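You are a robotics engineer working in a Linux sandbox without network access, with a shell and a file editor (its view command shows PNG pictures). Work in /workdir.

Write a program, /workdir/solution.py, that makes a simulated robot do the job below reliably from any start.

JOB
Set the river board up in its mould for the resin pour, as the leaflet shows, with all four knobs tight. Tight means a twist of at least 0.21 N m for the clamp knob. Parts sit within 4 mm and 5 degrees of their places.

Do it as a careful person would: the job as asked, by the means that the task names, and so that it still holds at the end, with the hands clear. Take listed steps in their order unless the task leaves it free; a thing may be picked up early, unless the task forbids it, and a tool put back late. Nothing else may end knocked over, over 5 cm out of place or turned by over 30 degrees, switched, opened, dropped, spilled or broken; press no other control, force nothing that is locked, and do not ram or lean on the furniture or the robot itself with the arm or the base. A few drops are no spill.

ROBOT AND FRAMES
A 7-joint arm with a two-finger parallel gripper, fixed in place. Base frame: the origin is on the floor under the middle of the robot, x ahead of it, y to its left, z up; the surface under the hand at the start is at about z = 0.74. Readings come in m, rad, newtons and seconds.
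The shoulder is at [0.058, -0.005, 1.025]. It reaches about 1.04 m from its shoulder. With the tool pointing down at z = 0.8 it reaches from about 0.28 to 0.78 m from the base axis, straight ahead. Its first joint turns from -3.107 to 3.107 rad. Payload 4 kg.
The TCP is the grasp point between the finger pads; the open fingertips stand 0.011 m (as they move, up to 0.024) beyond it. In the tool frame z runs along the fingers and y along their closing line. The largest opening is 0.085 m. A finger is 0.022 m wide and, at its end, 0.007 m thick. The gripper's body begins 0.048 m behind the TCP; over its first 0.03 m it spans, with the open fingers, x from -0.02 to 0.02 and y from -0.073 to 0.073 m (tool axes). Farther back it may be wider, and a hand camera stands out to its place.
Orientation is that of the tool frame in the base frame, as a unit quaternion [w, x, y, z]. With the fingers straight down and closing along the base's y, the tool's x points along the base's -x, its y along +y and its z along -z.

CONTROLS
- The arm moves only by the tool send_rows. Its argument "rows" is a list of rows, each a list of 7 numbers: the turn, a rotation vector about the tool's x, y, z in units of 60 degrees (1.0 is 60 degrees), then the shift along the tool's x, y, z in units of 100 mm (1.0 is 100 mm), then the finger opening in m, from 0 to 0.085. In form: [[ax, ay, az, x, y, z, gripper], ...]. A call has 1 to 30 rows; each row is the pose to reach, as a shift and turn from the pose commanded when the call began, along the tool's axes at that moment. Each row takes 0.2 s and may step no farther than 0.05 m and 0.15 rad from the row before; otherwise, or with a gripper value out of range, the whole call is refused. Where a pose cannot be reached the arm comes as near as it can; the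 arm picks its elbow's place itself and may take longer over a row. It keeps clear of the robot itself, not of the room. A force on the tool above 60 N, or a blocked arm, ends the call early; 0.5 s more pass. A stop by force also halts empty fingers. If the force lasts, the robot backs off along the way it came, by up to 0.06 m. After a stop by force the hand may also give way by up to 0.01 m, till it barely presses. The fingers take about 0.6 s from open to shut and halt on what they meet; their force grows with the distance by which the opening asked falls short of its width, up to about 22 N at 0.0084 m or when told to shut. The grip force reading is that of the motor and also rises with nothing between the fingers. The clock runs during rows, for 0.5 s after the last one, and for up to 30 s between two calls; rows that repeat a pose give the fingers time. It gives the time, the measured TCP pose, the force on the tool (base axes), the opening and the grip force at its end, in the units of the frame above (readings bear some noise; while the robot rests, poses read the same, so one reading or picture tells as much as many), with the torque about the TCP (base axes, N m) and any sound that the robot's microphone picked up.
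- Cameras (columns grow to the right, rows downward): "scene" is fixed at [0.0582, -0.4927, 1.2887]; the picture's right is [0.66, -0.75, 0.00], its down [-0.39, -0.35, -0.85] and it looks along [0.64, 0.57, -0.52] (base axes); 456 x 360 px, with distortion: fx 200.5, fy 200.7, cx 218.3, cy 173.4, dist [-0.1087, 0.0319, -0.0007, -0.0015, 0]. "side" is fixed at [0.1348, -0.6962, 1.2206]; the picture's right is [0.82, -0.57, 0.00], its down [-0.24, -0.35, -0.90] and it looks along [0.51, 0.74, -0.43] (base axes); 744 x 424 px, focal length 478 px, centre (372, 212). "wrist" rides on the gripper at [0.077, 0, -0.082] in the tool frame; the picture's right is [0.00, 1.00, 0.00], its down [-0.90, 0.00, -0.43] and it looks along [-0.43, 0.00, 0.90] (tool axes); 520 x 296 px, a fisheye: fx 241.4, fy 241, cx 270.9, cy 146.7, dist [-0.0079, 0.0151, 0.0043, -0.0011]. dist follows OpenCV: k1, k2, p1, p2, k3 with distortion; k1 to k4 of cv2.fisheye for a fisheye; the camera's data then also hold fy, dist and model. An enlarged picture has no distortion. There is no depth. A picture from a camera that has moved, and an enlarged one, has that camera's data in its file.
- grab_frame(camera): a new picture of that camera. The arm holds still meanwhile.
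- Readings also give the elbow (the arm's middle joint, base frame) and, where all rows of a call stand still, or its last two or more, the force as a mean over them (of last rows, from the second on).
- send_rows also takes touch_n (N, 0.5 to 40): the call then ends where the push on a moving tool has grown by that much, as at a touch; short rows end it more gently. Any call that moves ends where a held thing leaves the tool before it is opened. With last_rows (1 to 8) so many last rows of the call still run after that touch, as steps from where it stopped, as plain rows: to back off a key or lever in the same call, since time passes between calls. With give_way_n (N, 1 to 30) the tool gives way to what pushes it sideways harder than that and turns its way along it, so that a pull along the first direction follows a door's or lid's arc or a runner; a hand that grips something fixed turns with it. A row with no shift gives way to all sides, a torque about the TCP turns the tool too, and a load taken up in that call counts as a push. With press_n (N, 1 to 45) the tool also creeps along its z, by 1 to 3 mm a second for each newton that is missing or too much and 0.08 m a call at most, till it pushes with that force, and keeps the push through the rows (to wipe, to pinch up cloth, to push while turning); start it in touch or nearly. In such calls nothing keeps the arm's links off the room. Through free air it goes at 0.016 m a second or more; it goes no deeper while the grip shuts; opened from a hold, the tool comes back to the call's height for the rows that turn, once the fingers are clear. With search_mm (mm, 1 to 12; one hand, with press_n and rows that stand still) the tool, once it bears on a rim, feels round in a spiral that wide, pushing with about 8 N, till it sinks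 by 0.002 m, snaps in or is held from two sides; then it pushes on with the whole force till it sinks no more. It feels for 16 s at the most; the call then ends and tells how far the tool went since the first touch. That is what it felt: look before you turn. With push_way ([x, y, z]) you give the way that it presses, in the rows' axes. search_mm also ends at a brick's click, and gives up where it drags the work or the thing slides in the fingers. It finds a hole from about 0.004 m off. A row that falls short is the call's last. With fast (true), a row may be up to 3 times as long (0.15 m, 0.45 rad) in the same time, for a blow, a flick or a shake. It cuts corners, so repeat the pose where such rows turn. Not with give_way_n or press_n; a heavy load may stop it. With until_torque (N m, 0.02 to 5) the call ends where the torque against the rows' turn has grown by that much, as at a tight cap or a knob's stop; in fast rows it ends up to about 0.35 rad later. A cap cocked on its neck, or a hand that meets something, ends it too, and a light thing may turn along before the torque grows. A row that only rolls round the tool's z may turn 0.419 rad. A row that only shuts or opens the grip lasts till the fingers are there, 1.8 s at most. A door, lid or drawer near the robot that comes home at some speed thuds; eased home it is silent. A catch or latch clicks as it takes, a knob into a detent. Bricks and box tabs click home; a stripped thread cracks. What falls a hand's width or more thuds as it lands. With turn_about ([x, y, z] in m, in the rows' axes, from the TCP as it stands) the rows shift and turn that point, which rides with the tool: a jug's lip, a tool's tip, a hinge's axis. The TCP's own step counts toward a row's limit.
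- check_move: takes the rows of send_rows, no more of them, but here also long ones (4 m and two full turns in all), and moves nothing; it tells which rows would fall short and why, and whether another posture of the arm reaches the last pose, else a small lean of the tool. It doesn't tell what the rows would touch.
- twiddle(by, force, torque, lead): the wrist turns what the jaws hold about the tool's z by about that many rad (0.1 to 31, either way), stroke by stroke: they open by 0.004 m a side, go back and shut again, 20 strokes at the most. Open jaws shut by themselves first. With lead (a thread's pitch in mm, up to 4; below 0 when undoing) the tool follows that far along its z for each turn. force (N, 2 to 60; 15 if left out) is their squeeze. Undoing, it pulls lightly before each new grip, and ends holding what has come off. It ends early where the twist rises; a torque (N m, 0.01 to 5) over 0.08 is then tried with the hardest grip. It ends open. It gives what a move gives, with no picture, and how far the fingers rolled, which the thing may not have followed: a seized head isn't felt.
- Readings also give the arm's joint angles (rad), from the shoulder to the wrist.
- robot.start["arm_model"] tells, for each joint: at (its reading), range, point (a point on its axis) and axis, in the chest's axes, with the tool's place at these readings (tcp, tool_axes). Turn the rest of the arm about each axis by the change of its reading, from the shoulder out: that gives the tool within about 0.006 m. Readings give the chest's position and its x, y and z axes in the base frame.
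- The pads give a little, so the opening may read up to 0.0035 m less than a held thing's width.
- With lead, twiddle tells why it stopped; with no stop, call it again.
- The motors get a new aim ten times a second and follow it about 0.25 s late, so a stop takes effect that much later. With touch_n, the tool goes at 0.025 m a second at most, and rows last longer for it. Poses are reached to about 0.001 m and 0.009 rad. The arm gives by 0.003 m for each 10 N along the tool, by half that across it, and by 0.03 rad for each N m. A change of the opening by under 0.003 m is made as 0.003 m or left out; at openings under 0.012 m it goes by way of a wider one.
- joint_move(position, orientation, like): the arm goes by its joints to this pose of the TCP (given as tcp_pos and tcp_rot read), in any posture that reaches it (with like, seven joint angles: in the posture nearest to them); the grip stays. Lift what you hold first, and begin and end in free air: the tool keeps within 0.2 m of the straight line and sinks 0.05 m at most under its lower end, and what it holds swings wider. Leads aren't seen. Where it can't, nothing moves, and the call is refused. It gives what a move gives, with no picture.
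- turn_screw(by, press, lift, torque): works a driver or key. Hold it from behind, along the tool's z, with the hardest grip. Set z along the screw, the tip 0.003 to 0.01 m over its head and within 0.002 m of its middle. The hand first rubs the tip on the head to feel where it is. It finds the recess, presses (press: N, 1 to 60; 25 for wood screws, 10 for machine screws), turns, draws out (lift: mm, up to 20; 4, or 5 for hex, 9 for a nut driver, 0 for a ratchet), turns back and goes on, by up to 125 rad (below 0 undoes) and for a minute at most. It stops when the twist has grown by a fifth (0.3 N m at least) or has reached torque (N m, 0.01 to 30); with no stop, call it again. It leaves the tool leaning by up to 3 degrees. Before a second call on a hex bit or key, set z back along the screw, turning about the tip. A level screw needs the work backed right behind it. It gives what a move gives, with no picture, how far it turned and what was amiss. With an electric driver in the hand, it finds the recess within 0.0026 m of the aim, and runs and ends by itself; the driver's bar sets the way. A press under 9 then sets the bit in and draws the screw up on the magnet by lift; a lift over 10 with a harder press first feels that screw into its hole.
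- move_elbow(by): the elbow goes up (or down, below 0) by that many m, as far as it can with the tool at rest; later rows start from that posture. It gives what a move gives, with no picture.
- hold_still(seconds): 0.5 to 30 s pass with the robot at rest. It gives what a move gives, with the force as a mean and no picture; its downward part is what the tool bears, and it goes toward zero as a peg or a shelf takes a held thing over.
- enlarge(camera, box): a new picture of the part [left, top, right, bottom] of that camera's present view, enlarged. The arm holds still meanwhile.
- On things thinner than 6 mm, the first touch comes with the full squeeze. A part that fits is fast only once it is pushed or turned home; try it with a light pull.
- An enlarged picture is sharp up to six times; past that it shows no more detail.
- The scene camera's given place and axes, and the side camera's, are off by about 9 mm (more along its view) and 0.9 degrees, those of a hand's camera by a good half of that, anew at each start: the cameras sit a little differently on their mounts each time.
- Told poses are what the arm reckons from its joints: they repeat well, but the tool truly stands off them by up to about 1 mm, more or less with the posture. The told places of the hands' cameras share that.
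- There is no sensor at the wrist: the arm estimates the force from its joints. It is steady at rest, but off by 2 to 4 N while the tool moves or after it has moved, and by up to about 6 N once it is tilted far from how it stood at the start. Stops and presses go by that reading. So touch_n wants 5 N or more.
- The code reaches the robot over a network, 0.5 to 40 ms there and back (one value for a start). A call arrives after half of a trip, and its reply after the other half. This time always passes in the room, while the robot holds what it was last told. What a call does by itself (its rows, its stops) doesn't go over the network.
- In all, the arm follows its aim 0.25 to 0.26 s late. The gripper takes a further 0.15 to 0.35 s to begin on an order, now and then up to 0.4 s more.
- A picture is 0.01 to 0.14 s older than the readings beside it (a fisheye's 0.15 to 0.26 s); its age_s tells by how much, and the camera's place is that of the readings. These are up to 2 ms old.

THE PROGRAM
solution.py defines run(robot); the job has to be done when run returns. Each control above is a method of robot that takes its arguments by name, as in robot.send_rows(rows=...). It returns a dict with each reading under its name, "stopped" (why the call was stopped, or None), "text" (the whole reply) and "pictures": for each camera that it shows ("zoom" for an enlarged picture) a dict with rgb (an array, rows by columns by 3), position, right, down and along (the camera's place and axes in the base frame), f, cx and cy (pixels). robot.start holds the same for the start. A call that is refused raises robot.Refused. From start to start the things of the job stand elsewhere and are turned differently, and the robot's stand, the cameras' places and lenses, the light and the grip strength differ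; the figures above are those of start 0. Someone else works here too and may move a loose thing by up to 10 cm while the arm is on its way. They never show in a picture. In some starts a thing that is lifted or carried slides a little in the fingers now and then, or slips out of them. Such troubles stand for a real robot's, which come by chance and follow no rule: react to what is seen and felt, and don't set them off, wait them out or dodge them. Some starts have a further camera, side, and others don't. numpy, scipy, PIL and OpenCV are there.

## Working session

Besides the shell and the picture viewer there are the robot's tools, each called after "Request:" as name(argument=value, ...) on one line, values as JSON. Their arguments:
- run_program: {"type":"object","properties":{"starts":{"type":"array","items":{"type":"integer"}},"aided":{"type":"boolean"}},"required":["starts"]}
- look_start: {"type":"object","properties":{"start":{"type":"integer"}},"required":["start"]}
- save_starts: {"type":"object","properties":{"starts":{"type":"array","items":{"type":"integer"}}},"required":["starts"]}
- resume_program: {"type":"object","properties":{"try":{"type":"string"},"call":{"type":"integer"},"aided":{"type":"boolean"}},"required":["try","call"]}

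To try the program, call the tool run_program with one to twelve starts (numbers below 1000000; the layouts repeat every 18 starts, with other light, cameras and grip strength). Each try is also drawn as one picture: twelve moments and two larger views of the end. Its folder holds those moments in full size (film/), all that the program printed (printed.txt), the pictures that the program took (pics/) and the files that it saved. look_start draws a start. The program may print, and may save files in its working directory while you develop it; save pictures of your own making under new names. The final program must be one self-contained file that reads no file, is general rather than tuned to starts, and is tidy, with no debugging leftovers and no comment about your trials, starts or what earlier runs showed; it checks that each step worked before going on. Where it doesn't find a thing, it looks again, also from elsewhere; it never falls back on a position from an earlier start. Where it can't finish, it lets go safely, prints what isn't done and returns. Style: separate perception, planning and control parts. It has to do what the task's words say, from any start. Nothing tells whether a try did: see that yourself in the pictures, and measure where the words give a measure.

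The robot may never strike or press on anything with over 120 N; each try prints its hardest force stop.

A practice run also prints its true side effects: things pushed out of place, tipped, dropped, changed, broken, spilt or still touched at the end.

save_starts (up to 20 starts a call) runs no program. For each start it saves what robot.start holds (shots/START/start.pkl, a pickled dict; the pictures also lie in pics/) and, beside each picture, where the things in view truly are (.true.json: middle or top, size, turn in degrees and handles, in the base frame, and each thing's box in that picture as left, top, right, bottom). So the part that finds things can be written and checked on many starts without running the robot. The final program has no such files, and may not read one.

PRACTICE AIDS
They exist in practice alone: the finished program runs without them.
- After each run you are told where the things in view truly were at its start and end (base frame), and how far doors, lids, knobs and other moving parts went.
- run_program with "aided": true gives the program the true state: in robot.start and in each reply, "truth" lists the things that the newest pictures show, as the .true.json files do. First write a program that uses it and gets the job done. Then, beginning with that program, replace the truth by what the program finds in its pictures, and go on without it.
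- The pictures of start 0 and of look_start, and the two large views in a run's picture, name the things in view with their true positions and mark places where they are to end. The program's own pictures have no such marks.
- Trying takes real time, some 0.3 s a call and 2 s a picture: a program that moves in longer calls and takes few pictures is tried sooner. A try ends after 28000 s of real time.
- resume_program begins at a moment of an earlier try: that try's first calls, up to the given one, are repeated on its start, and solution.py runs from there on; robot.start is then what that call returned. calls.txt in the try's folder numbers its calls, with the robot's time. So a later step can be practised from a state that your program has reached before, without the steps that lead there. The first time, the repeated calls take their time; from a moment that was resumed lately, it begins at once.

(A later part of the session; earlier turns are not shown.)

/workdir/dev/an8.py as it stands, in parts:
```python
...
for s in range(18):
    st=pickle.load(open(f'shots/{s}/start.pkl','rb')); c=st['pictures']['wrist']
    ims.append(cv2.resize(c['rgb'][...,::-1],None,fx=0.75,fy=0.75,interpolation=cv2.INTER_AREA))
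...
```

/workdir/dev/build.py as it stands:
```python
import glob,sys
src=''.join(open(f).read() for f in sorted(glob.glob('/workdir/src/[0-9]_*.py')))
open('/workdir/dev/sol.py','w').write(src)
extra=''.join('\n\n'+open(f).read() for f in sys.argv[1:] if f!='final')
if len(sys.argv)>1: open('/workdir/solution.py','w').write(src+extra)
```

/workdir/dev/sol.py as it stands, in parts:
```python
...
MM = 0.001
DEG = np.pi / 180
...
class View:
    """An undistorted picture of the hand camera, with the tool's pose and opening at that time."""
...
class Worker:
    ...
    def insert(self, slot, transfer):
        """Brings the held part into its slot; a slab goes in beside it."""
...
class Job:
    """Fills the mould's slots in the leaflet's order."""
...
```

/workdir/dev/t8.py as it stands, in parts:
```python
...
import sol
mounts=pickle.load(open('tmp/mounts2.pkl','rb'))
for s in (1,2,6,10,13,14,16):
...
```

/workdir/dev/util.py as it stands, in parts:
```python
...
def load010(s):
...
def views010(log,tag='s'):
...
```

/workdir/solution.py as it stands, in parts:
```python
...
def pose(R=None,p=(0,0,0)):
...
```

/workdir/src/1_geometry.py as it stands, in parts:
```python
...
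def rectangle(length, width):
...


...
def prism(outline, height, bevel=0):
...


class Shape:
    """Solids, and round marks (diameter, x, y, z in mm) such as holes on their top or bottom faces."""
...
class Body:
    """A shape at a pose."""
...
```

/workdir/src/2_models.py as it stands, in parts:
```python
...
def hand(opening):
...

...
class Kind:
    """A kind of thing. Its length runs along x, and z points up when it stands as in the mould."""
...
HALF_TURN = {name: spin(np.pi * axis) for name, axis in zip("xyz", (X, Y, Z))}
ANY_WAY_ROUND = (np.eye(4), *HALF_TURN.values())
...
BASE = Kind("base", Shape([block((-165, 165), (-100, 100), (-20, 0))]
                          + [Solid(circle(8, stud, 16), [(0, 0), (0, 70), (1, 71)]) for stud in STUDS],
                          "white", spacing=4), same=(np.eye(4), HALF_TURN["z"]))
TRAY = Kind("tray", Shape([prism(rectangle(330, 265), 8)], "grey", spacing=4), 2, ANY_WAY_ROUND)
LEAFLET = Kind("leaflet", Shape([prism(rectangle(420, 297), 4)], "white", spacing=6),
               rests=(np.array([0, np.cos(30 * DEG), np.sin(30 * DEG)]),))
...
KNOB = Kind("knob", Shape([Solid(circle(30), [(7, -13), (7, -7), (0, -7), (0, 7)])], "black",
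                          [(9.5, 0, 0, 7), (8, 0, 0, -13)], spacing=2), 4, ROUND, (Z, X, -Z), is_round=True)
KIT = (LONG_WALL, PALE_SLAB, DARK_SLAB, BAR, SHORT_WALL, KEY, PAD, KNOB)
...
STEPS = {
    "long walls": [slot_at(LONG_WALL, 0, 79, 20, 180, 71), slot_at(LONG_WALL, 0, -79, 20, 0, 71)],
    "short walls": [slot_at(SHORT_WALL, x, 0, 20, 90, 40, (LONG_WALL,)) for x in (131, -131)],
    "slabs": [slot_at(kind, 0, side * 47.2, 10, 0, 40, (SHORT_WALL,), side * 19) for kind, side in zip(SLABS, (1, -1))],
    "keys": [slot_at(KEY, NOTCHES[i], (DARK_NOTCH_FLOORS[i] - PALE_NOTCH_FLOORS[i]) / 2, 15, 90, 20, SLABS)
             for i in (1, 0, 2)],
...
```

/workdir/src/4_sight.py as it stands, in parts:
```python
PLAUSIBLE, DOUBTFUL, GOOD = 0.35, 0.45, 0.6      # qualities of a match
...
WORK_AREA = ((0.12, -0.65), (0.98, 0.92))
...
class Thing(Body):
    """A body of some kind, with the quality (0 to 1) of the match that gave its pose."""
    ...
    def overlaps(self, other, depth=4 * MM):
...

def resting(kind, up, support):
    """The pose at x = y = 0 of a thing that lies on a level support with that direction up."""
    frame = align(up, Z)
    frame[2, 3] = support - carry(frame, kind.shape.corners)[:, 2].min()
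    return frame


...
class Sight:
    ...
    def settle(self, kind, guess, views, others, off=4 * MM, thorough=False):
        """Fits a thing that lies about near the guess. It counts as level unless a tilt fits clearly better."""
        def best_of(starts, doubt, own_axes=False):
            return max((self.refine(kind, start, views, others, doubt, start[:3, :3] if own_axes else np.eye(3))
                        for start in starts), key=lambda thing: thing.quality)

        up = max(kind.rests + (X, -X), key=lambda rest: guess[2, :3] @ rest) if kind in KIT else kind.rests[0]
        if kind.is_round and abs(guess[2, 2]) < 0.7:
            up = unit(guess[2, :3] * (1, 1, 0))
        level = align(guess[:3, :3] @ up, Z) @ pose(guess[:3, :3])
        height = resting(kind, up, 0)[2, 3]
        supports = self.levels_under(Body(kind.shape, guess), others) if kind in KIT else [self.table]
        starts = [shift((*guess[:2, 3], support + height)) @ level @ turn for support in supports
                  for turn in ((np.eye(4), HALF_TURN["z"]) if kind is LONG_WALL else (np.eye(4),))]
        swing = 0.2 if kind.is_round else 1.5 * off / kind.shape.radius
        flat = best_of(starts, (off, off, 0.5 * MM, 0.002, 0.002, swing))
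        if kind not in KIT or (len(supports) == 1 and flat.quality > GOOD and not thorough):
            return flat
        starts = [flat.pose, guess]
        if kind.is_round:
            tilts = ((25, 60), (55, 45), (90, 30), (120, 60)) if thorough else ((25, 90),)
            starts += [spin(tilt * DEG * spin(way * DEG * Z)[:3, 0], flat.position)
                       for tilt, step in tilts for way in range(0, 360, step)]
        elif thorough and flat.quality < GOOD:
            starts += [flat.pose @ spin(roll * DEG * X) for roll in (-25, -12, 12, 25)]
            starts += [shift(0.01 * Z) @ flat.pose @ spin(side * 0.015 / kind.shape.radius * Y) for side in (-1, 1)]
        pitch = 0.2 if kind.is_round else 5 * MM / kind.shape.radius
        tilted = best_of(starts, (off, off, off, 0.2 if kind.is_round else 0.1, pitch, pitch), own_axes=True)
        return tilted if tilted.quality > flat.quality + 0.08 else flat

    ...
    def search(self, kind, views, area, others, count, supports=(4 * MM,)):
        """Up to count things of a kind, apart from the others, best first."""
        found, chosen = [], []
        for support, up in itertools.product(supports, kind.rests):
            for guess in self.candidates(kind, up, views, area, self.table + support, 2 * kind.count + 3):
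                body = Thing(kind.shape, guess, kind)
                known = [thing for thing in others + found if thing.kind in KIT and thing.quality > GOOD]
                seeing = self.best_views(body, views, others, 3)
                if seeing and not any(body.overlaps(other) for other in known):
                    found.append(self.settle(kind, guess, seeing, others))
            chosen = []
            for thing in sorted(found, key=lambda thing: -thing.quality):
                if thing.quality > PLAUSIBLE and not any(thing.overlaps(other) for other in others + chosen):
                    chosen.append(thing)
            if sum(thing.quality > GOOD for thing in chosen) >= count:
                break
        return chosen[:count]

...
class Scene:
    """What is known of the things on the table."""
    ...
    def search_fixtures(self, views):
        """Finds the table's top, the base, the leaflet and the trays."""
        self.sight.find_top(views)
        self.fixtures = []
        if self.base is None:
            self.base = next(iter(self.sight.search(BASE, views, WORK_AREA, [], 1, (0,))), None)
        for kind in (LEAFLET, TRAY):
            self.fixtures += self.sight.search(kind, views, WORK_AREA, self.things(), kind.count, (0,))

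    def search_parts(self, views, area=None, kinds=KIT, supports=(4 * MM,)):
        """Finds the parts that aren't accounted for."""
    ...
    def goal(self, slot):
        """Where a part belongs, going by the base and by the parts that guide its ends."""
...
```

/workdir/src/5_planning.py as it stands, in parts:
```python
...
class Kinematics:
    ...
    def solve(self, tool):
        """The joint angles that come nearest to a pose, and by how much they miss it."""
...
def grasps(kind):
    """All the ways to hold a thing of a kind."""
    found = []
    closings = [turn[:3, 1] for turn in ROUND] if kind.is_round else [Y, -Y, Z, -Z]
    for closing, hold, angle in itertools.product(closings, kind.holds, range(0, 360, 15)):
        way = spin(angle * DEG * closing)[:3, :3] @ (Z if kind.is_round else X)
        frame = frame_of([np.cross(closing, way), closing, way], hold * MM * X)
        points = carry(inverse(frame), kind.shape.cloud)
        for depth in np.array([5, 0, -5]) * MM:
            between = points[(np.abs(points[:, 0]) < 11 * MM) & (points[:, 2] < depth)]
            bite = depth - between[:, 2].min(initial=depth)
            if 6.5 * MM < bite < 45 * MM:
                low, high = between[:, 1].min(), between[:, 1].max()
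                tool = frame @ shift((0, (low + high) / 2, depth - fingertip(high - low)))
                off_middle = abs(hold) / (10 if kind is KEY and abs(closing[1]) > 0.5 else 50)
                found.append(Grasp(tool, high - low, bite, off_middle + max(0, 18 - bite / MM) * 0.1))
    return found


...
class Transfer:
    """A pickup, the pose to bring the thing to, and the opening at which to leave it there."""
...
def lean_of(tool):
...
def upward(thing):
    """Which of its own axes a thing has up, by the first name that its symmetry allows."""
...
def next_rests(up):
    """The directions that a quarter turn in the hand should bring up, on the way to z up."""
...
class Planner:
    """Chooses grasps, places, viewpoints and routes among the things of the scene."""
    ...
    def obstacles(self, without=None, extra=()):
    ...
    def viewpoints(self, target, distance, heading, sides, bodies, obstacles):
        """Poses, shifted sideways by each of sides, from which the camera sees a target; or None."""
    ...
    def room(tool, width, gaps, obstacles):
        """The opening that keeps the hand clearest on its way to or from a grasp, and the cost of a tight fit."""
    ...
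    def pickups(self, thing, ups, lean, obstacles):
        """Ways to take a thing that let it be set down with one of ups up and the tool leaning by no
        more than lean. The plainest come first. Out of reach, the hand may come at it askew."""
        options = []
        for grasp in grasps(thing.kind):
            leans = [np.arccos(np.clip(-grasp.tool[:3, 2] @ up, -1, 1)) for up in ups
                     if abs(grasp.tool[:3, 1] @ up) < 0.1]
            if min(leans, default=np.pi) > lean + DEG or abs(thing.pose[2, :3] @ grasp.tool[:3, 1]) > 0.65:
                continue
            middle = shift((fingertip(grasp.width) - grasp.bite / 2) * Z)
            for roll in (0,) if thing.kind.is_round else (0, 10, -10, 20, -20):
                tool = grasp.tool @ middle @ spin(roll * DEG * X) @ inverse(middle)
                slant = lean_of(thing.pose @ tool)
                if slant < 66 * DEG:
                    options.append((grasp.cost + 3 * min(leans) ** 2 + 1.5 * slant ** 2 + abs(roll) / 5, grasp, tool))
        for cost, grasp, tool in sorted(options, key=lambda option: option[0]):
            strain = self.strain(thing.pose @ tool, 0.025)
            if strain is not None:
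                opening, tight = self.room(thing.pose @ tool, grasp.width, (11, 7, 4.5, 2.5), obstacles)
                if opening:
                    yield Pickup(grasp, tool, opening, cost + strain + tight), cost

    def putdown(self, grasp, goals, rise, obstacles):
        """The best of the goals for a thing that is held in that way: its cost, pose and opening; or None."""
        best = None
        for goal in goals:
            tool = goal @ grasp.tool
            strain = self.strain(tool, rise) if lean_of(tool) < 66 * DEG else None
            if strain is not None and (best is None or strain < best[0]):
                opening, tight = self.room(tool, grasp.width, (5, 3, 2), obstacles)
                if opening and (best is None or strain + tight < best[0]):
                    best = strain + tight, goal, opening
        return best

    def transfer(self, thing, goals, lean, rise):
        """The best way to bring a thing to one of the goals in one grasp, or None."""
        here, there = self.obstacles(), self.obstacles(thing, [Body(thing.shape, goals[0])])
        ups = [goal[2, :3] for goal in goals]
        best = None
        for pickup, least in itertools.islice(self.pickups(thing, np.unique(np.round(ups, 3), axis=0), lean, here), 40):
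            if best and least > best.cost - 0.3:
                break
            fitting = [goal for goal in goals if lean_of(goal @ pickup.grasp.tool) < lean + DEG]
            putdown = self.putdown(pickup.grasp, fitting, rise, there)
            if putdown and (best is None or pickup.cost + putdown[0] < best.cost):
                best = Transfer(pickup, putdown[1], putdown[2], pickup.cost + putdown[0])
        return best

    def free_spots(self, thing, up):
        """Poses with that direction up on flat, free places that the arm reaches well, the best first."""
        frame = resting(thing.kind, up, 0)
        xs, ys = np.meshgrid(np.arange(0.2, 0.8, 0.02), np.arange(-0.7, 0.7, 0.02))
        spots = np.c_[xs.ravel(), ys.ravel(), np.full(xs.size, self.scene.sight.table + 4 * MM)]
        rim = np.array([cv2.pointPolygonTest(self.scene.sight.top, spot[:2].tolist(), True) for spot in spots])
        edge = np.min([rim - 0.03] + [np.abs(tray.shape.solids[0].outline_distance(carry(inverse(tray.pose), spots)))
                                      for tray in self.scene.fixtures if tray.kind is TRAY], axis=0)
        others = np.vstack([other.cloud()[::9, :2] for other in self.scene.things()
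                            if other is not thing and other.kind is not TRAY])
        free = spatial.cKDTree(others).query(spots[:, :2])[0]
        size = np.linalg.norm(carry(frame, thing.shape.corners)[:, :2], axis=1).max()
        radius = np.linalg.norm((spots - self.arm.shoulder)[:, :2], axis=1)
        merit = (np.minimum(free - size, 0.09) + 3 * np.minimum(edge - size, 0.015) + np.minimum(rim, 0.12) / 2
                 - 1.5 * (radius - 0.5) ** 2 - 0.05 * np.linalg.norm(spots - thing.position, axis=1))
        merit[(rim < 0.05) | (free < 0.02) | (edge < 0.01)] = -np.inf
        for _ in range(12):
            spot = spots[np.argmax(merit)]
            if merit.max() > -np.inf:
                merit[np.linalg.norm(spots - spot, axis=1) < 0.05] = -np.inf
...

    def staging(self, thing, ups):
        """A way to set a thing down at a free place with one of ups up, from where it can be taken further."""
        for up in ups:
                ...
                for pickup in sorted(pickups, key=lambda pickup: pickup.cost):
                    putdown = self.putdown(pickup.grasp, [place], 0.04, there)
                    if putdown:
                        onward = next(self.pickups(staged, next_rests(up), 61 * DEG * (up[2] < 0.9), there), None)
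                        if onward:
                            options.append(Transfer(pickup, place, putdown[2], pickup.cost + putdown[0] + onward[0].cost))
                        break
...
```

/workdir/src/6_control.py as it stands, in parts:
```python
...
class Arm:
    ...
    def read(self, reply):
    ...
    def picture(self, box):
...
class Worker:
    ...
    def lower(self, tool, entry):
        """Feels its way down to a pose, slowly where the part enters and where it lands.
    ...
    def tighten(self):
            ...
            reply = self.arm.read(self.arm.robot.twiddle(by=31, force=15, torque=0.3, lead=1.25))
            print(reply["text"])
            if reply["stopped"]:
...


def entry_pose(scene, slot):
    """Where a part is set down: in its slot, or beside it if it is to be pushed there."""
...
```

```bash
cd /workdir && python - <<'EOF'
def sub(f,a,b,n=1):
    s=open(f).read(); assert s.count(a)>=1,(f,a); open(f,'w').write(s.replace(a,b) if n==0 else s.replace(a,b,n))
sub('src/2_models.py','''TRAY = Kind("tray", Shape([prism(rectangle(330, 265), 8)], "grey", spacing=4), 2, ANY_WAY_ROUND)''','''TRAYS = [Kind("tray", Shape([prism(rectangle(330, width), 8)], "grey", spacing=4), same=ANY_WAY_ROUND)
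         for width in (270, 260)]''')
sub('src/5_planning.py','if tray.kind is TRAY','if tray.kind in TRAYS')
sub('src/5_planning.py','other.kind is not TRAY','other.kind not in TRAYS')
s='src/4_sight.py'
sub(s,'''            chosen = []
            for thing in sorted(found, key=lambda thing: -thing.quality):
                if thing.quality > PLAUSIBLE and not any(thing.overlaps(other) for other in others + chosen):
                    chosen.append(thing)
''','''            chosen = distinct(found, others)
''')
sub(s,'''def resting(kind, up, support):''','''def distinct(found, others):
    """The plausible finds that overlap neither a better one nor one of the others, best first."""
    chosen = []
    for thing in sorted(found, key=lambda thing: -thing.quality):
        if thing.quality > PLAUSIBLE and not any(thing.overlaps(other) for other in others + chosen):
            chosen.append(thing)
    return chosen


def resting(kind, up, support):''')
sub(s,'''        for kind in (LEAFLET, TRAY):
            self.fixtures += self.sight.search(kind, views, WORK_AREA, self.things(), kind.count, (0,))
''','''        self.fixtures += self.sight.search(LEAFLET, views, WORK_AREA, self.things(), 1)
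        trays = [tray for kind in TRAYS for tray in self.sight.search(kind, views, WORK_AREA, self.things(), 2, (0,))]
        self.fixtures += distinct(trays, [])[:2]
''')
sub(s,'''if kind in KIT else [self.table]
''','''if kind in KIT else [guess[2, 3] - height]
''')
EOF
cat > dev/hook.py <<'EOF'
import pickle as _pk, time as _tm, traceback as _tb, builtins as _bi
np.set_printoptions(precision=3, suppress=True, linewidth=250)
_real_run = run
_D = dict(pics=[], clock=0, n=0, depth=0, truth=None)
def _v(T):
    return '(%.1f %.1f %.1f | %s)' % (*(T[:3, 3] * 1000), ' '.join('%.1f' % a for a in Rotation.from_matrix(T[:3, :3]).as_euler('ZYX', degrees=True)))
def _s(a):
    if isinstance(a, Thing): return f'{a.kind.name}{_v(a.pose)}q{a.quality:.2f}'
    if isinstance(a, np.ndarray): return _v(a) if a.shape == (4, 4) else str(a)
    if isinstance(a, Slot): return f'slot {a.kind.name}{(a.pose[:2,3]*1000).round()}'
    if isinstance(a, Kind): return a.name
    if isinstance(a, View): return f'v{getattr(a,"n","?")}'
    if isinstance(a, Pickup): return f'pickup[{_v(a.tool)} w{a.grasp.width*1000:.1f} b{a.grasp.bite*1000:.0f} o{a.opening*1000:.1f} c{a.cost:.2f}]'
    if isinstance(a, Transfer): return f'transfer[{_s(a.pickup)} goal{_v(a.goal)} o{a.opening*1000:.1f} c{a.cost:.2f}]'
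    if isinstance(a, (list, tuple)): return '[' + ' '.join(_s(x) for x in a[:8]) + ']'
    if isinstance(a, float): return '%.4f' % a
    return str(a)[:200]
def _log(*a):
    print(f'{_D["n"]:4d} {_D["clock"]:6.1f}', ' ' * _D['depth'], *a, file=_D['f'], flush=True)
def _wrap(cls, name, enter=False):
    f = getattr(cls, name)
    def g(self, *a, **k):
        t = _tm.process_time()
        if enter: _log('>', name, _s(a), k or '')
        _D['depth'] += 1
        try: r = f(self, *a, **k)
        except Setback as e:
            _D['depth'] -= 1; _log('!', name, e); raise
        _D['depth'] -= 1
        if not enter or r is not None: _log('<', name, '' if enter else _s(a), '->', _s(r), '%.1fs' % (_tm.process_time() - t))
        return r
    setattr(cls, name, g)
class _Spy:
    def __init__(s, robot): s._r = robot; s.start = robot.start; s.Refused = robot.Refused
    def __getattr__(s, name):
        def f(**k):
            _D['n'] += 1
            r = getattr(s._r, name)(**k)
            _D['clock'] = r.get('clock', _D['clock']); _D['truth'] = r.get('truth', _D['truth'])
            if name not in ('hold_still', 'enlarge', 'check_move'):
                T = pose(Rotation.from_quat(np.roll(r['tcp_rot'], -1)).as_matrix(), r['tcp_pos'])
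                _log('.', name, len(k.get('rows', [])), {a: b for a, b in k.items() if a not in ('rows', 'position', 'orientation', 'like')} or '', _v(T), 'w%.1f' % (r['width'] * 1000), 'F', np.round(r['contact_force'], 1), 'q', np.round(r['joint angles'], 1)[[2, 3, 5, 6]], r['stopped'] or '', r['text'] if name == 'twiddle' or 'sound' in r['text'].lower() or 'heard' in r['text'].lower() else '')
            if name == 'enlarge': _D['pic'] = _D['n']; r['pictures']['zoom']['n'] = _D['n']; _snap(r)
            return r
        return f
def _snap(r):
    w = _D['job'].worker; sc = w.scene; p = dict(r['pictures']['zoom'])
    p['rgb'] = cv2.imencode('.png', p['rgb'][..., ::-1])[1]
    st = lambda t, tag: (tag, t.kind.name, t.pose.copy(), t.quality, float(t.shape.size[1]))
    _pk.dump(dict(n=_D['n'], pic=p, width=w.arm.width, gains=w.gains, mount=w.sight.mount, table=w.sight.table, top=w.sight.top, truth=r.get('truth'),
                  things=[st(t, 'loose' if t in sc.loose else 'placed' if t in sc.placed.values() else 'fix') for t in sc.things()] + ([st(w.held, 'held')] if w.held else [])), _D['p']); _D['p'].flush()
_vi = View.__init__
def _vinit(self, picture, *a): _vi(self, picture, *a); self.n = picture.get('n')
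View.__init__ = _vinit
for _c, _ns in ((Worker, 'explore inspect look_at_mould pick insert set_down lower push_home tighten release'), (Job, 'fill recover')):
    for _n in _ns.split(): _wrap(_c, _n, True)
for _c, _ns in ((Sight, 'calibrate in_hand search'), (Scene, 'check_slot measure_mould'), (Planner, 'transfer staging')):
    for _n in _ns.split(): _wrap(_c, _n)
_rv = Scene.review
def _review(self, views, wanted=None):
    before = list(self.loose); t = _tm.process_time(); _rv(self, views, wanted)
    _log('review', _s(views), _s(wanted), 'gone', _s([b for b in before if b not in self.loose]), '%.1fs' % (_tm.process_time() - t))
Scene.review = _review
def run(robot):
    _D['f'] = open('log.txt', 'w'); _D['p'] = open('log.pkl', 'wb'); t0 = _tm.time()
    _ji = Job.__init__
    def ji(self, r): _D['job'] = self; _ji(self, r)
    Job.__init__ = ji
    try: _real_run(_Spy(robot))
    except Exception: _log(_tb.format_exc()); print(_tb.format_exc()[-700:])
    print('placed', len(_D['job'].scene.placed), 'clock %.0f real %.0f cpu %.0f' % (_D['clock'], _tm.time() - t0, _tm.process_time()))
EOF
sed -i 's/^            print(reply\["text"\])$//' src/6_control.py; sed -i '/twiddle(by=31/{n;/^$/d}' src/6_control.py
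python dev/build.py dev/hook.py && python -c "
import solution" && cat > dev/t9.py <<'EOF'
from util import *
mounts=pickle.load(open('tmp/mounts2.pkl','rb'))
for s in map(int,sys.argv[1:]):
    M,B,log=load010(s); V=views010(log); sc=Scene(); sc.sight.mount=mounts[s][0]
    f=f'tmp/scene{s}.pkl'; kinds=[BASE,LEAFLET,*TRAYS,*KIT]
    if os.path.exists(f):
        top,L=pickle.load(open(f,'rb')); sc.sight.top=top; T=[Thing(kinds[i].shape,P,kinds[i],q) for i,P,q in L]
        sc.base=T[0]; sc.fixtures=[t for t in T[1:] if t.kind not in KIT]; sc.loose=[t for t in T if t.kind in KIT]
    else:
        sc.search_fixtures(V); sc.search_parts(V)
        if sc.base.pose[:2, 1].sum() < 0: sc.base.pose = sc.base.pose @ HALF_TURN["z"]
        pickle.dump((sc.sight.top,[(kinds.index(t.kind),t.pose,t.quality) for t in sc.things()]),open(f,'wb'))
    P=Planner(pickle.load(open(f'shots/{s}/start.pkl','rb')),sc)
    def d(tool): return 'lean%.0f q7 %.1f'%(lean_of(tool)/DEG,P.arm.solve(tool)[0][6])
    for slot in itertools.chain(*STEPS.values()):
        parts=[t for t in sc.loose if t.kind is slot.kind]
        if not parts: print('none',slot.kind.name); continue
        part=max(parts,key=lambda t:t.quality+.3*upward(t)[2]); t0=time.time(); line=f'{s} {slot.kind.name} up{upward(part)}'
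        if P.viewpoints(part.position,0.2+.75*part.shape.radius,0,(-.04,.04),hand(.085),P.obstacles()) is None: line+=' NOVIEW'
        for k in range(5):
            goals=[entry_pose(sc,slot)@t for t in slot.kind.same]
            tr=P.transfer(part,goals,0 if slot.kind is KNOB else 30*DEG,0.08) if upward(part)[2]>0 else None
            if tr: line+=f' | {d(part.pose@tr.pickup.tool)} -> {d(tr.goal@tr.pickup.grasp.tool)} b{tr.pickup.grasp.bite*1000:.0f} w{tr.pickup.grasp.width*1000:.0f} o{tr.pickup.opening*1000:.0f}/{tr.opening*1000:.0f} c{tr.cost:.1f}'; break
            st=P.staging(part,next_rests(upward(part))+(upward(part),))
            if not st: line+=' NOSTAGE'; break
            line+=f' | stage {d(part.pose@st.pickup.tool)} -> {d(st.goal@st.pickup.grasp.tool)} at {st.goal[:3,3]} c{st.cost:.1f}'; part.pose=st.goal
        print(line,'%.1fs'%(time.time()-t0))
        sc.loose.remove(part); part.pose=sc.base.pose@slot.pose; sc.placed[slot]=part
EOF
python dev/t9.py 13 > tmp/a.txt 2>&1 & python dev/t9.py 16 > tmp/b.txt 2>&1; wait; cat tmp/a.txt tmp/b.txt
```

```text
13 long wall up[0. 0. 1.] | lean15 q7 2.0 -> lean15 q7 0.8 b29 w18 o40/28 c0.5 0.3s
13 long wall up[0. 1. 0.] | stage lean45 q7 1.4 -> lean45 q7 -2.0 at [ 0.48 -0.32  0.89] c8.1 | stage lean60 q7 -0.7 -> lean30 q7 -0.7 at [ 0.78 -0.2   0.76] c3.4 | lean15 q7 -0.3 -> lean15 q7 1.8 b29 w18 o40/28 c0.5 2.9s
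13 short wall up[0. 0. 1.] | lean0 q7 0.2 -> lean0 q7 -0.2 b25 w12 o34/22 c0.0 0.2s
13 short wall up[0. 0. 1.] | lean0 q7 0.3 -> lean0 q7 -0.8 b25 w12 o34/22 c0.0 0.2s
13 pale slab up[0. 0. 1.] | lean0 q7 -0.9 -> lean0 q7 -2.0 b15 w41 o63/47 c1.5 0.4s
13 dark slab up[0. 0. 1.] | lean0 q7 -1.0 -> lean0 q7 -2.1 b15 w54 o76/60 c1.5 0.4s
13 key up[0. 0. 1.] | lean15 q7 0.1 -> lean15 q7 -0.4 b23 w18 o32/28 c0.3 0.4s
13 key up[0. 0. 1.] | lean0 q7 0.2 -> lean0 q7 -0.6 b20 w17 o39/27 c0.0 0.2s
13 key up[0. 0. 1.] | lean15 q7 -0.0 -> lean15 q7 -0.3 b23 w18 o40/28 c0.3 0.2s
13 pad up[0. 0. 1.] | lean15 q7 -0.5 -> lean15 q7 -1.4 b18 w24 o46/30 c0.9 9.2s
13 pad up[0. 0. 1.] | lean15 q7 1.4 -> lean15 q7 -0.2 b18 w24 o46/30 c1.0 6.9s
13 pad up[0. 0. 1.] | lean15 q7 -0.1 -> lean15 q7 0.1 b18 w24 o46/30 c0.9 6.4s
13 pad up[1. 0. 0.] | stage lean45 q7 -0.4 -> lean45 q7 -2.6 at [ 0.44 -0.3   0.75] c4.1 | lean15 q7 -0.1 -> lean15 q7 -0.9 b18 w24 o46/30 c1.1 7.0s
13 bar up[0. 0. 1.] | lean15 q7 0.1 -> lean15 q7 -0.2 b16 w22 o44/32 c0.8 0.1s
13 bar up[0. 0. 1.] | lean0 q7 -0.1 -> lean0 q7 -0.7 b13 w22 o44/32 c0.6 0.1s
13 knob up[0. 0. 1.] | lean0 q7 2.0 -> lean0 q7 -0.0 b12 w30 o52/40 c0.8 0.2s
13 knob up[0. 0. 1.] | stage lean8 q7 0.1 -> lean15 q7 1.2 at [ 0.46  -0.28   0.753] c1.2 | lean0 q7 -1.5 -> lean0 q7 -0.1 b12 w30 o52/40 c0.7 0.4s
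13 knob up[0. 0. 1.] | stage lean9 q7 0.2 -> lean15 q7 1.3 at [ 0.46  -0.26   0.753] c1.2 | lean0 q7 -1.5 -> lean0 q7 0.1 b12 w30 o52/40 c0.7 0.4s
13 knob up[1. 0. 0.] | stage lean41 q7 0.1 -> lean30 q7 -2.0 at [0.32  0.5   0.759] c2.6 | lean0 q7 -1.6 -> lean0 q7 0.2 b12 w30 o52/40 c0.7 0.3s
16 long wall up[0. 0. 1.] NOSTAGE 0.4s
16 long wall up[0. 0. 1.] | lean15 q7 2.1 -> lean15 q7 0.8 b28 w18 o40/28 c1.3 0.1s
16 short wall up[0. 0. 1.] | lean10 q7 -1.8 -> lean0 q7 -0.2 b25 w12 o34/22 c2.2 0.2s
16 short wall up[0. 0. 1.] | lean0 q7 0.2 -> lean0 q7 -0.6 b25 w12 o34/22 c0.0 0.1s
16 pale slab up[0. 0. 1.] | lean0 q7 -0.7 -> lean0 q7 -1.9 b15 w41 o63/47 c1.4 0.2s
16 dark slab up[0. 0. 1.] | lean0 q7 -0.9 -> lean0 q7 -2.0 b15 w48 o70/54 c1.9 0.2s
16 key up[0. 0. 1.] | lean6 q7 -1.9 -> lean0 q7 -0.4 b20 w17 o39/27 c0.2 0.2s
16 key up[0. 0. 1.] | lean0 q7 0.3 -> lean0 q7 -0.5 b20 w17 o26/27 c0.0 0.1s
16 key up[0. 0. 1.] | lean0 q7 0.1 -> lean0 q7 -0.3 b20 w17 o39/27 c0.0 0.1s
16 pad up[0. 0. 1.] | lean15 q7 -1.0 -> lean15 q7 -1.1 b18 w24 o46/30 c0.9 8.7s
16 pad up[0. 0. 1.] | lean15 q7 1.7 -> lean15 q7 0.0 b18 w24 o46/30 c1.1 9.4s
16 pad up[0. 0. 1.] | lean15 q7 0.2 -> lean15 q7 0.2 b18 w24 o46/30 c0.9 9.6s
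16 pad up[0. 0. 1.] | lean6 q7 0.6 -> lean30 q7 2.4 b15 w24 o46/30 c2.0 3.2s
16 bar up[0. 0. 1.] | lean0 q7 -0.0 -> lean0 q7 -0.2 b13 w22 o44/32 c0.6 0.2s
16 bar up[0. 0. 1.] | lean0 q7 0.1 -> lean0 q7 -0.6 b13 w22 o44/32 c0.6 0.1s
16 knob up[0. 0. 1.] | lean0 q7 1.9 -> lean0 q7 0.0 b12 w30 o52/40 c0.7 0.2s
16 knob up[0. 0. 1.] | lean0 q7 1.4 -> lean0 q7 0.0 b12 w30 o52/40 c0.6 0.1s
16 knob up[0. 0. 1.] | lean0 q7 1.6 -> lean0 q7 -0.0 b12 w30 o52/40 c0.7 0.1s
16 knob up[0. 0. 1.] | lean0 q7 1.7 -> lean0 q7 -0.1 b12 w30 o52/40 c0.7 0.1s
```

```bash
cd /workdir && cat > dev/ed.py <<'EOF'
import os; os.chdir('/workdir')
def sub(f,a,b,n=1):
    import glob
    f=glob.glob(f'src/{f}_*.py')[0] if isinstance(f,int) else f
    s=open(f).read(); assert s.count(a)>=1,(f,a); assert n==0 or s.count(a)==1,(f,a,s.count(a)); open(f,'w').write(s.replace(a,b))
EOF
python - <<'EOF'
import sys; sys.path.insert(0,'/workdir/dev')
from ed import *
sub(5,'''            bite = depth - between[:, 2].min(initial=depth)
''','''            bite = depth - between[np.abs(between[:, 0]) < 3 * MM, 2].min(initial=depth)
''')
sub(5,'''grasp.cost + 3 * min(leans) ** 2 + 1.5 * slant ** 2 + abs(roll) / 5, grasp, tool))''','''grasp.cost + 3 * min(leans) + slant + slant ** 2 + abs(roll) / 5, grasp, tool))''')
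sub(5,'(0, 10, -10, 20, -20)','(0, 10, -10, 20, -20, 30, -30)')
sub(5,'''        here, there = self.obstacles(), self.obstacles(thing, [Body(thing.shape, goals[0])])
''','''        here, there = self.obstacles(), self.obstacles(thing, [Body(thing.shape, goals[0])])
        known = {}
''')
sub(5,'''            fitting = [goal for goal in goals if lean_of(goal @ pickup.grasp.tool) < lean + DEG]
            putdown = self.putdown(pickup.grasp, fitting, rise, there)
            if putdown and (best is None or pickup.cost + putdown[0] < best.cost):
                best = Transfer(pickup, putdown[1], putdown[2], pickup.cost + putdown[0])
''','''            for goal in goals:
                tool = goal @ pickup.grasp.tool
                key = tuple(np.round(tool + 1e-6, 3).flat)
                if key not in known:
                    known[key] = self.putdown(tool, pickup.grasp.width, lean, rise, there)
                opening, cost = known[key]
                if opening and (best is None or pickup.cost + cost < best.cost):
                    best = Transfer(pickup, goal, opening, pickup.cost + cost)
''')
s=open('src/5_planning.py').read()
a=s.index('    def putdown('); b=s.index('    def transfer(')
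s=s[:a]+'''    def putdown(self, tool, width, lean, rise, obstacles):
        """The opening at which to let go with the tool at that pose (None if it can't be), and the cost."""
        strain = self.strain(tool, rise) if lean_of(tool) < lean + DEG else None
        if strain is None:
            return None, 0
        opening, tight = self.room(tool, width, (5, 3, 2), obstacles)
        return opening, strain + tight

'''+s[b:]
open('src/5_planning.py','w').write(s)
sub(5,'''                    putdown = self.putdown(pickup.grasp, [place], 0.04, there)
                    if putdown:
''','''                    opening, cost = self.putdown(place @ pickup.grasp.tool, pickup.grasp.width, 61 * DEG, 0.04, there)
                    if opening:
''')
sub(5,'Transfer(pickup, place, putdown[2], pickup.cost + putdown[0] + onward[0].cost)','Transfer(pickup, place, opening, pickup.cost + cost + onward[0].cost)')
EOF
python dev/t9.py 16 | cut -c1-250; python dev/build.py dev/hook.py
```

```text
16 long wall up[0. 0. 1.] | lean27 q7 -1.2 -> lean15 q7 1.5 b16 w18 o40/28 c7.8 0.3s
16 long wall up[0. 0. 1.] | lean15 q7 2.1 -> lean15 q7 0.8 b26 w18 o40/28 c2.1 0.1s
16 short wall up[0. 0. 1.] | lean10 q7 -1.8 -> lean0 q7 -0.2 b25 w12 o34/22 c2.3 0.2s
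16 short wall up[0. 0. 1.] | lean0 q7 0.2 -> lean0 q7 -0.6 b25 w12 o34/22 c0.0 0.1s
16 pale slab up[0. 0. 1.] | lean0 q7 -0.7 -> lean0 q7 -1.9 b15 w41 o63/47 c1.4 0.1s
16 dark slab up[0. 0. 1.] | lean0 q7 -0.9 -> lean0 q7 -2.0 b15 w48 o70/54 c1.9 0.1s
16 key up[0. 0. 1.] | lean6 q7 -1.9 -> lean0 q7 -0.4 b20 w17 o39/27 c0.3 0.2s
16 key up[0. 0. 1.] | lean0 q7 0.3 -> lean0 q7 -0.5 b20 w17 o26/27 c0.0 0.1s
16 key up[0. 0. 1.] | lean0 q7 0.1 -> lean0 q7 -0.3 b20 w17 o39/27 c0.0 0.1s
16 pad up[0. 0. 1.] | lean0 q7 0.0 -> lean0 q7 -0.2 b15 w24 o46/30 c1.4 0.7s
16 pad up[0. 0. 1.] | lean0 q7 0.1 -> lean0 q7 -0.5 b15 w24 o46/30 c1.4 0.5s
16 pad up[0. 0. 1.] | lean0 q7 -0.1 -> lean0 q7 -0.3 b15 w24 o46/30 c1.4 0.5s
16 pad up[0. 0. 1.] | lean6 q7 0.6 -> lean30 q7 2.4 b13 w24 o46/30 c3.0 1.0s
16 bar up[0. 0. 1.] | lean0 q7 -0.0 -> lean0 q7 -0.2 b13 w22 o44/32 c0.6 0.2s
16 bar up[0. 0. 1.] | lean0 q7 0.1 -> lean0 q7 -0.6 b13 w22 o44/32 c0.6 0.1s
16 knob up[0. 0. 1.] | lean0 q7 1.9 -> lean0 q7 0.0 b12 w30 o52/40 c0.7 0.3s
16 knob up[0. 0. 1.] | lean0 q7 1.4 -> lean0 q7 0.0 b12 w30 o52/40 c0.7 0.2s
16 knob up[0. 0. 1.] | lean0 q7 1.6 -> lean0 q7 -0.0 b12 w30 o52/40 c0.7 0.2s
16 knob up[0. 0. 1.] | lean0 q7 1.7 -> lean0 q7 -0.1 b12 w30 o52/40 c0.7 0.2s
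```

Request:
run_program(starts=[0], aided=true)

```text
start 0: the program ran to its end; ended at 567 s after 368 calls; force stops 0; side effects: rv side was dropped, not set down; picture: runs/011_start0/film.png
truly, at the start (base frame, m): mould base middle [0.651, 0.084, 0.785], turned -91.0 degrees; long mould wall middle [0.61, 0.515, 0.768], turned -1.0 degrees; short mould wall middle [0.68, -0.238, 0.768], turned -90.0 degrees; hold-down bar middle [0.66, -0.128, 0.756], turned -90.0 degrees; long mould wall middle [0.609, 0.466, 0.768], turned -1.0 degrees; short mould wall middle [0.68, -0.293, 0.768], turned -90.0 degrees; hold-down bar middle [0.66, -0.183, 0.756], turned -90.0 degrees; dark wood slab middle [0.607, 0.404, 0.758], turned -1.0 degrees; pale wood slab middle [0.605, 0.31, 0.758], turned -1.0 degrees; bow-tie key middle [0.489, -0.128, 0.763], turned -90.0 degrees; bow-tie key middle [0.489, -0.183, 0.763], turned -90.0 degrees; bow-tie key middle [0.489, -0.238, 0.763], turned -90.0 degrees; pressure pad middle [0.745, -0.328, 0.758], turned 8.0 degrees; pressure pad middle [0.685, -0.352, 0.758], turned -90.0 degrees; pressure pad middle [0.63, -0.352, 0.758], turned -90.0 degrees; pressure pad middle [0.575, -0.352, 0.758], turned -90.0 degrees
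truly, at the end (base frame, m): mould base middle [0.651, 0.084, 0.785], turned -91.0 degrees; long mould wall middle [0.731, 0.083, 0.78], turned 89.0 degrees; short mould wall middle [0.68, -0.238, 0.768], turned -90.0 degrees; hold-down bar middle [0.66, -0.128, 0.756], turned -90.0 degrees; long mould wall middle [0.601, 0.054, 0.782], turned 12.0 degrees; short mould wall middle [0.68, -0.293, 0.768], turned -90.0 degrees; hold-down bar middle [0.66, -0.183, 0.756], turned -90.0 degrees; dark wood slab middle [0.607, 0.404, 0.758], turned -1.0 degrees; pale wood slab middle [0.605, 0.31, 0.758], turned -1.0 degrees; bow-tie key middle [0.489, -0.128, 0.763], turned -90.0 degrees; bow-tie key middle [0.489, -0.183, 0.763], turned -90.0 degrees; bow-tie key middle [0.489, -0.238, 0.763], turned -90.0 degrees; pressure pad middle [0.745, -0.328, 0.758], turned 8.0 degrees; pressure pad middle [0.685, -0.352, 0.758], turned -90.0 degrees; pressure pad middle [0.63, -0.352, 0.758], turned -90.0 degrees; pressure pad middle [0.575, -0.352, 0.758], turned -90.0 degrees
long walls: the long wall didn't go in
long walls: the long wall didn't go in
long walls: the long wall didn't go in
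long walls: the long wall didn't go in
placed 1 clock 566 real 800 cpu 73
```

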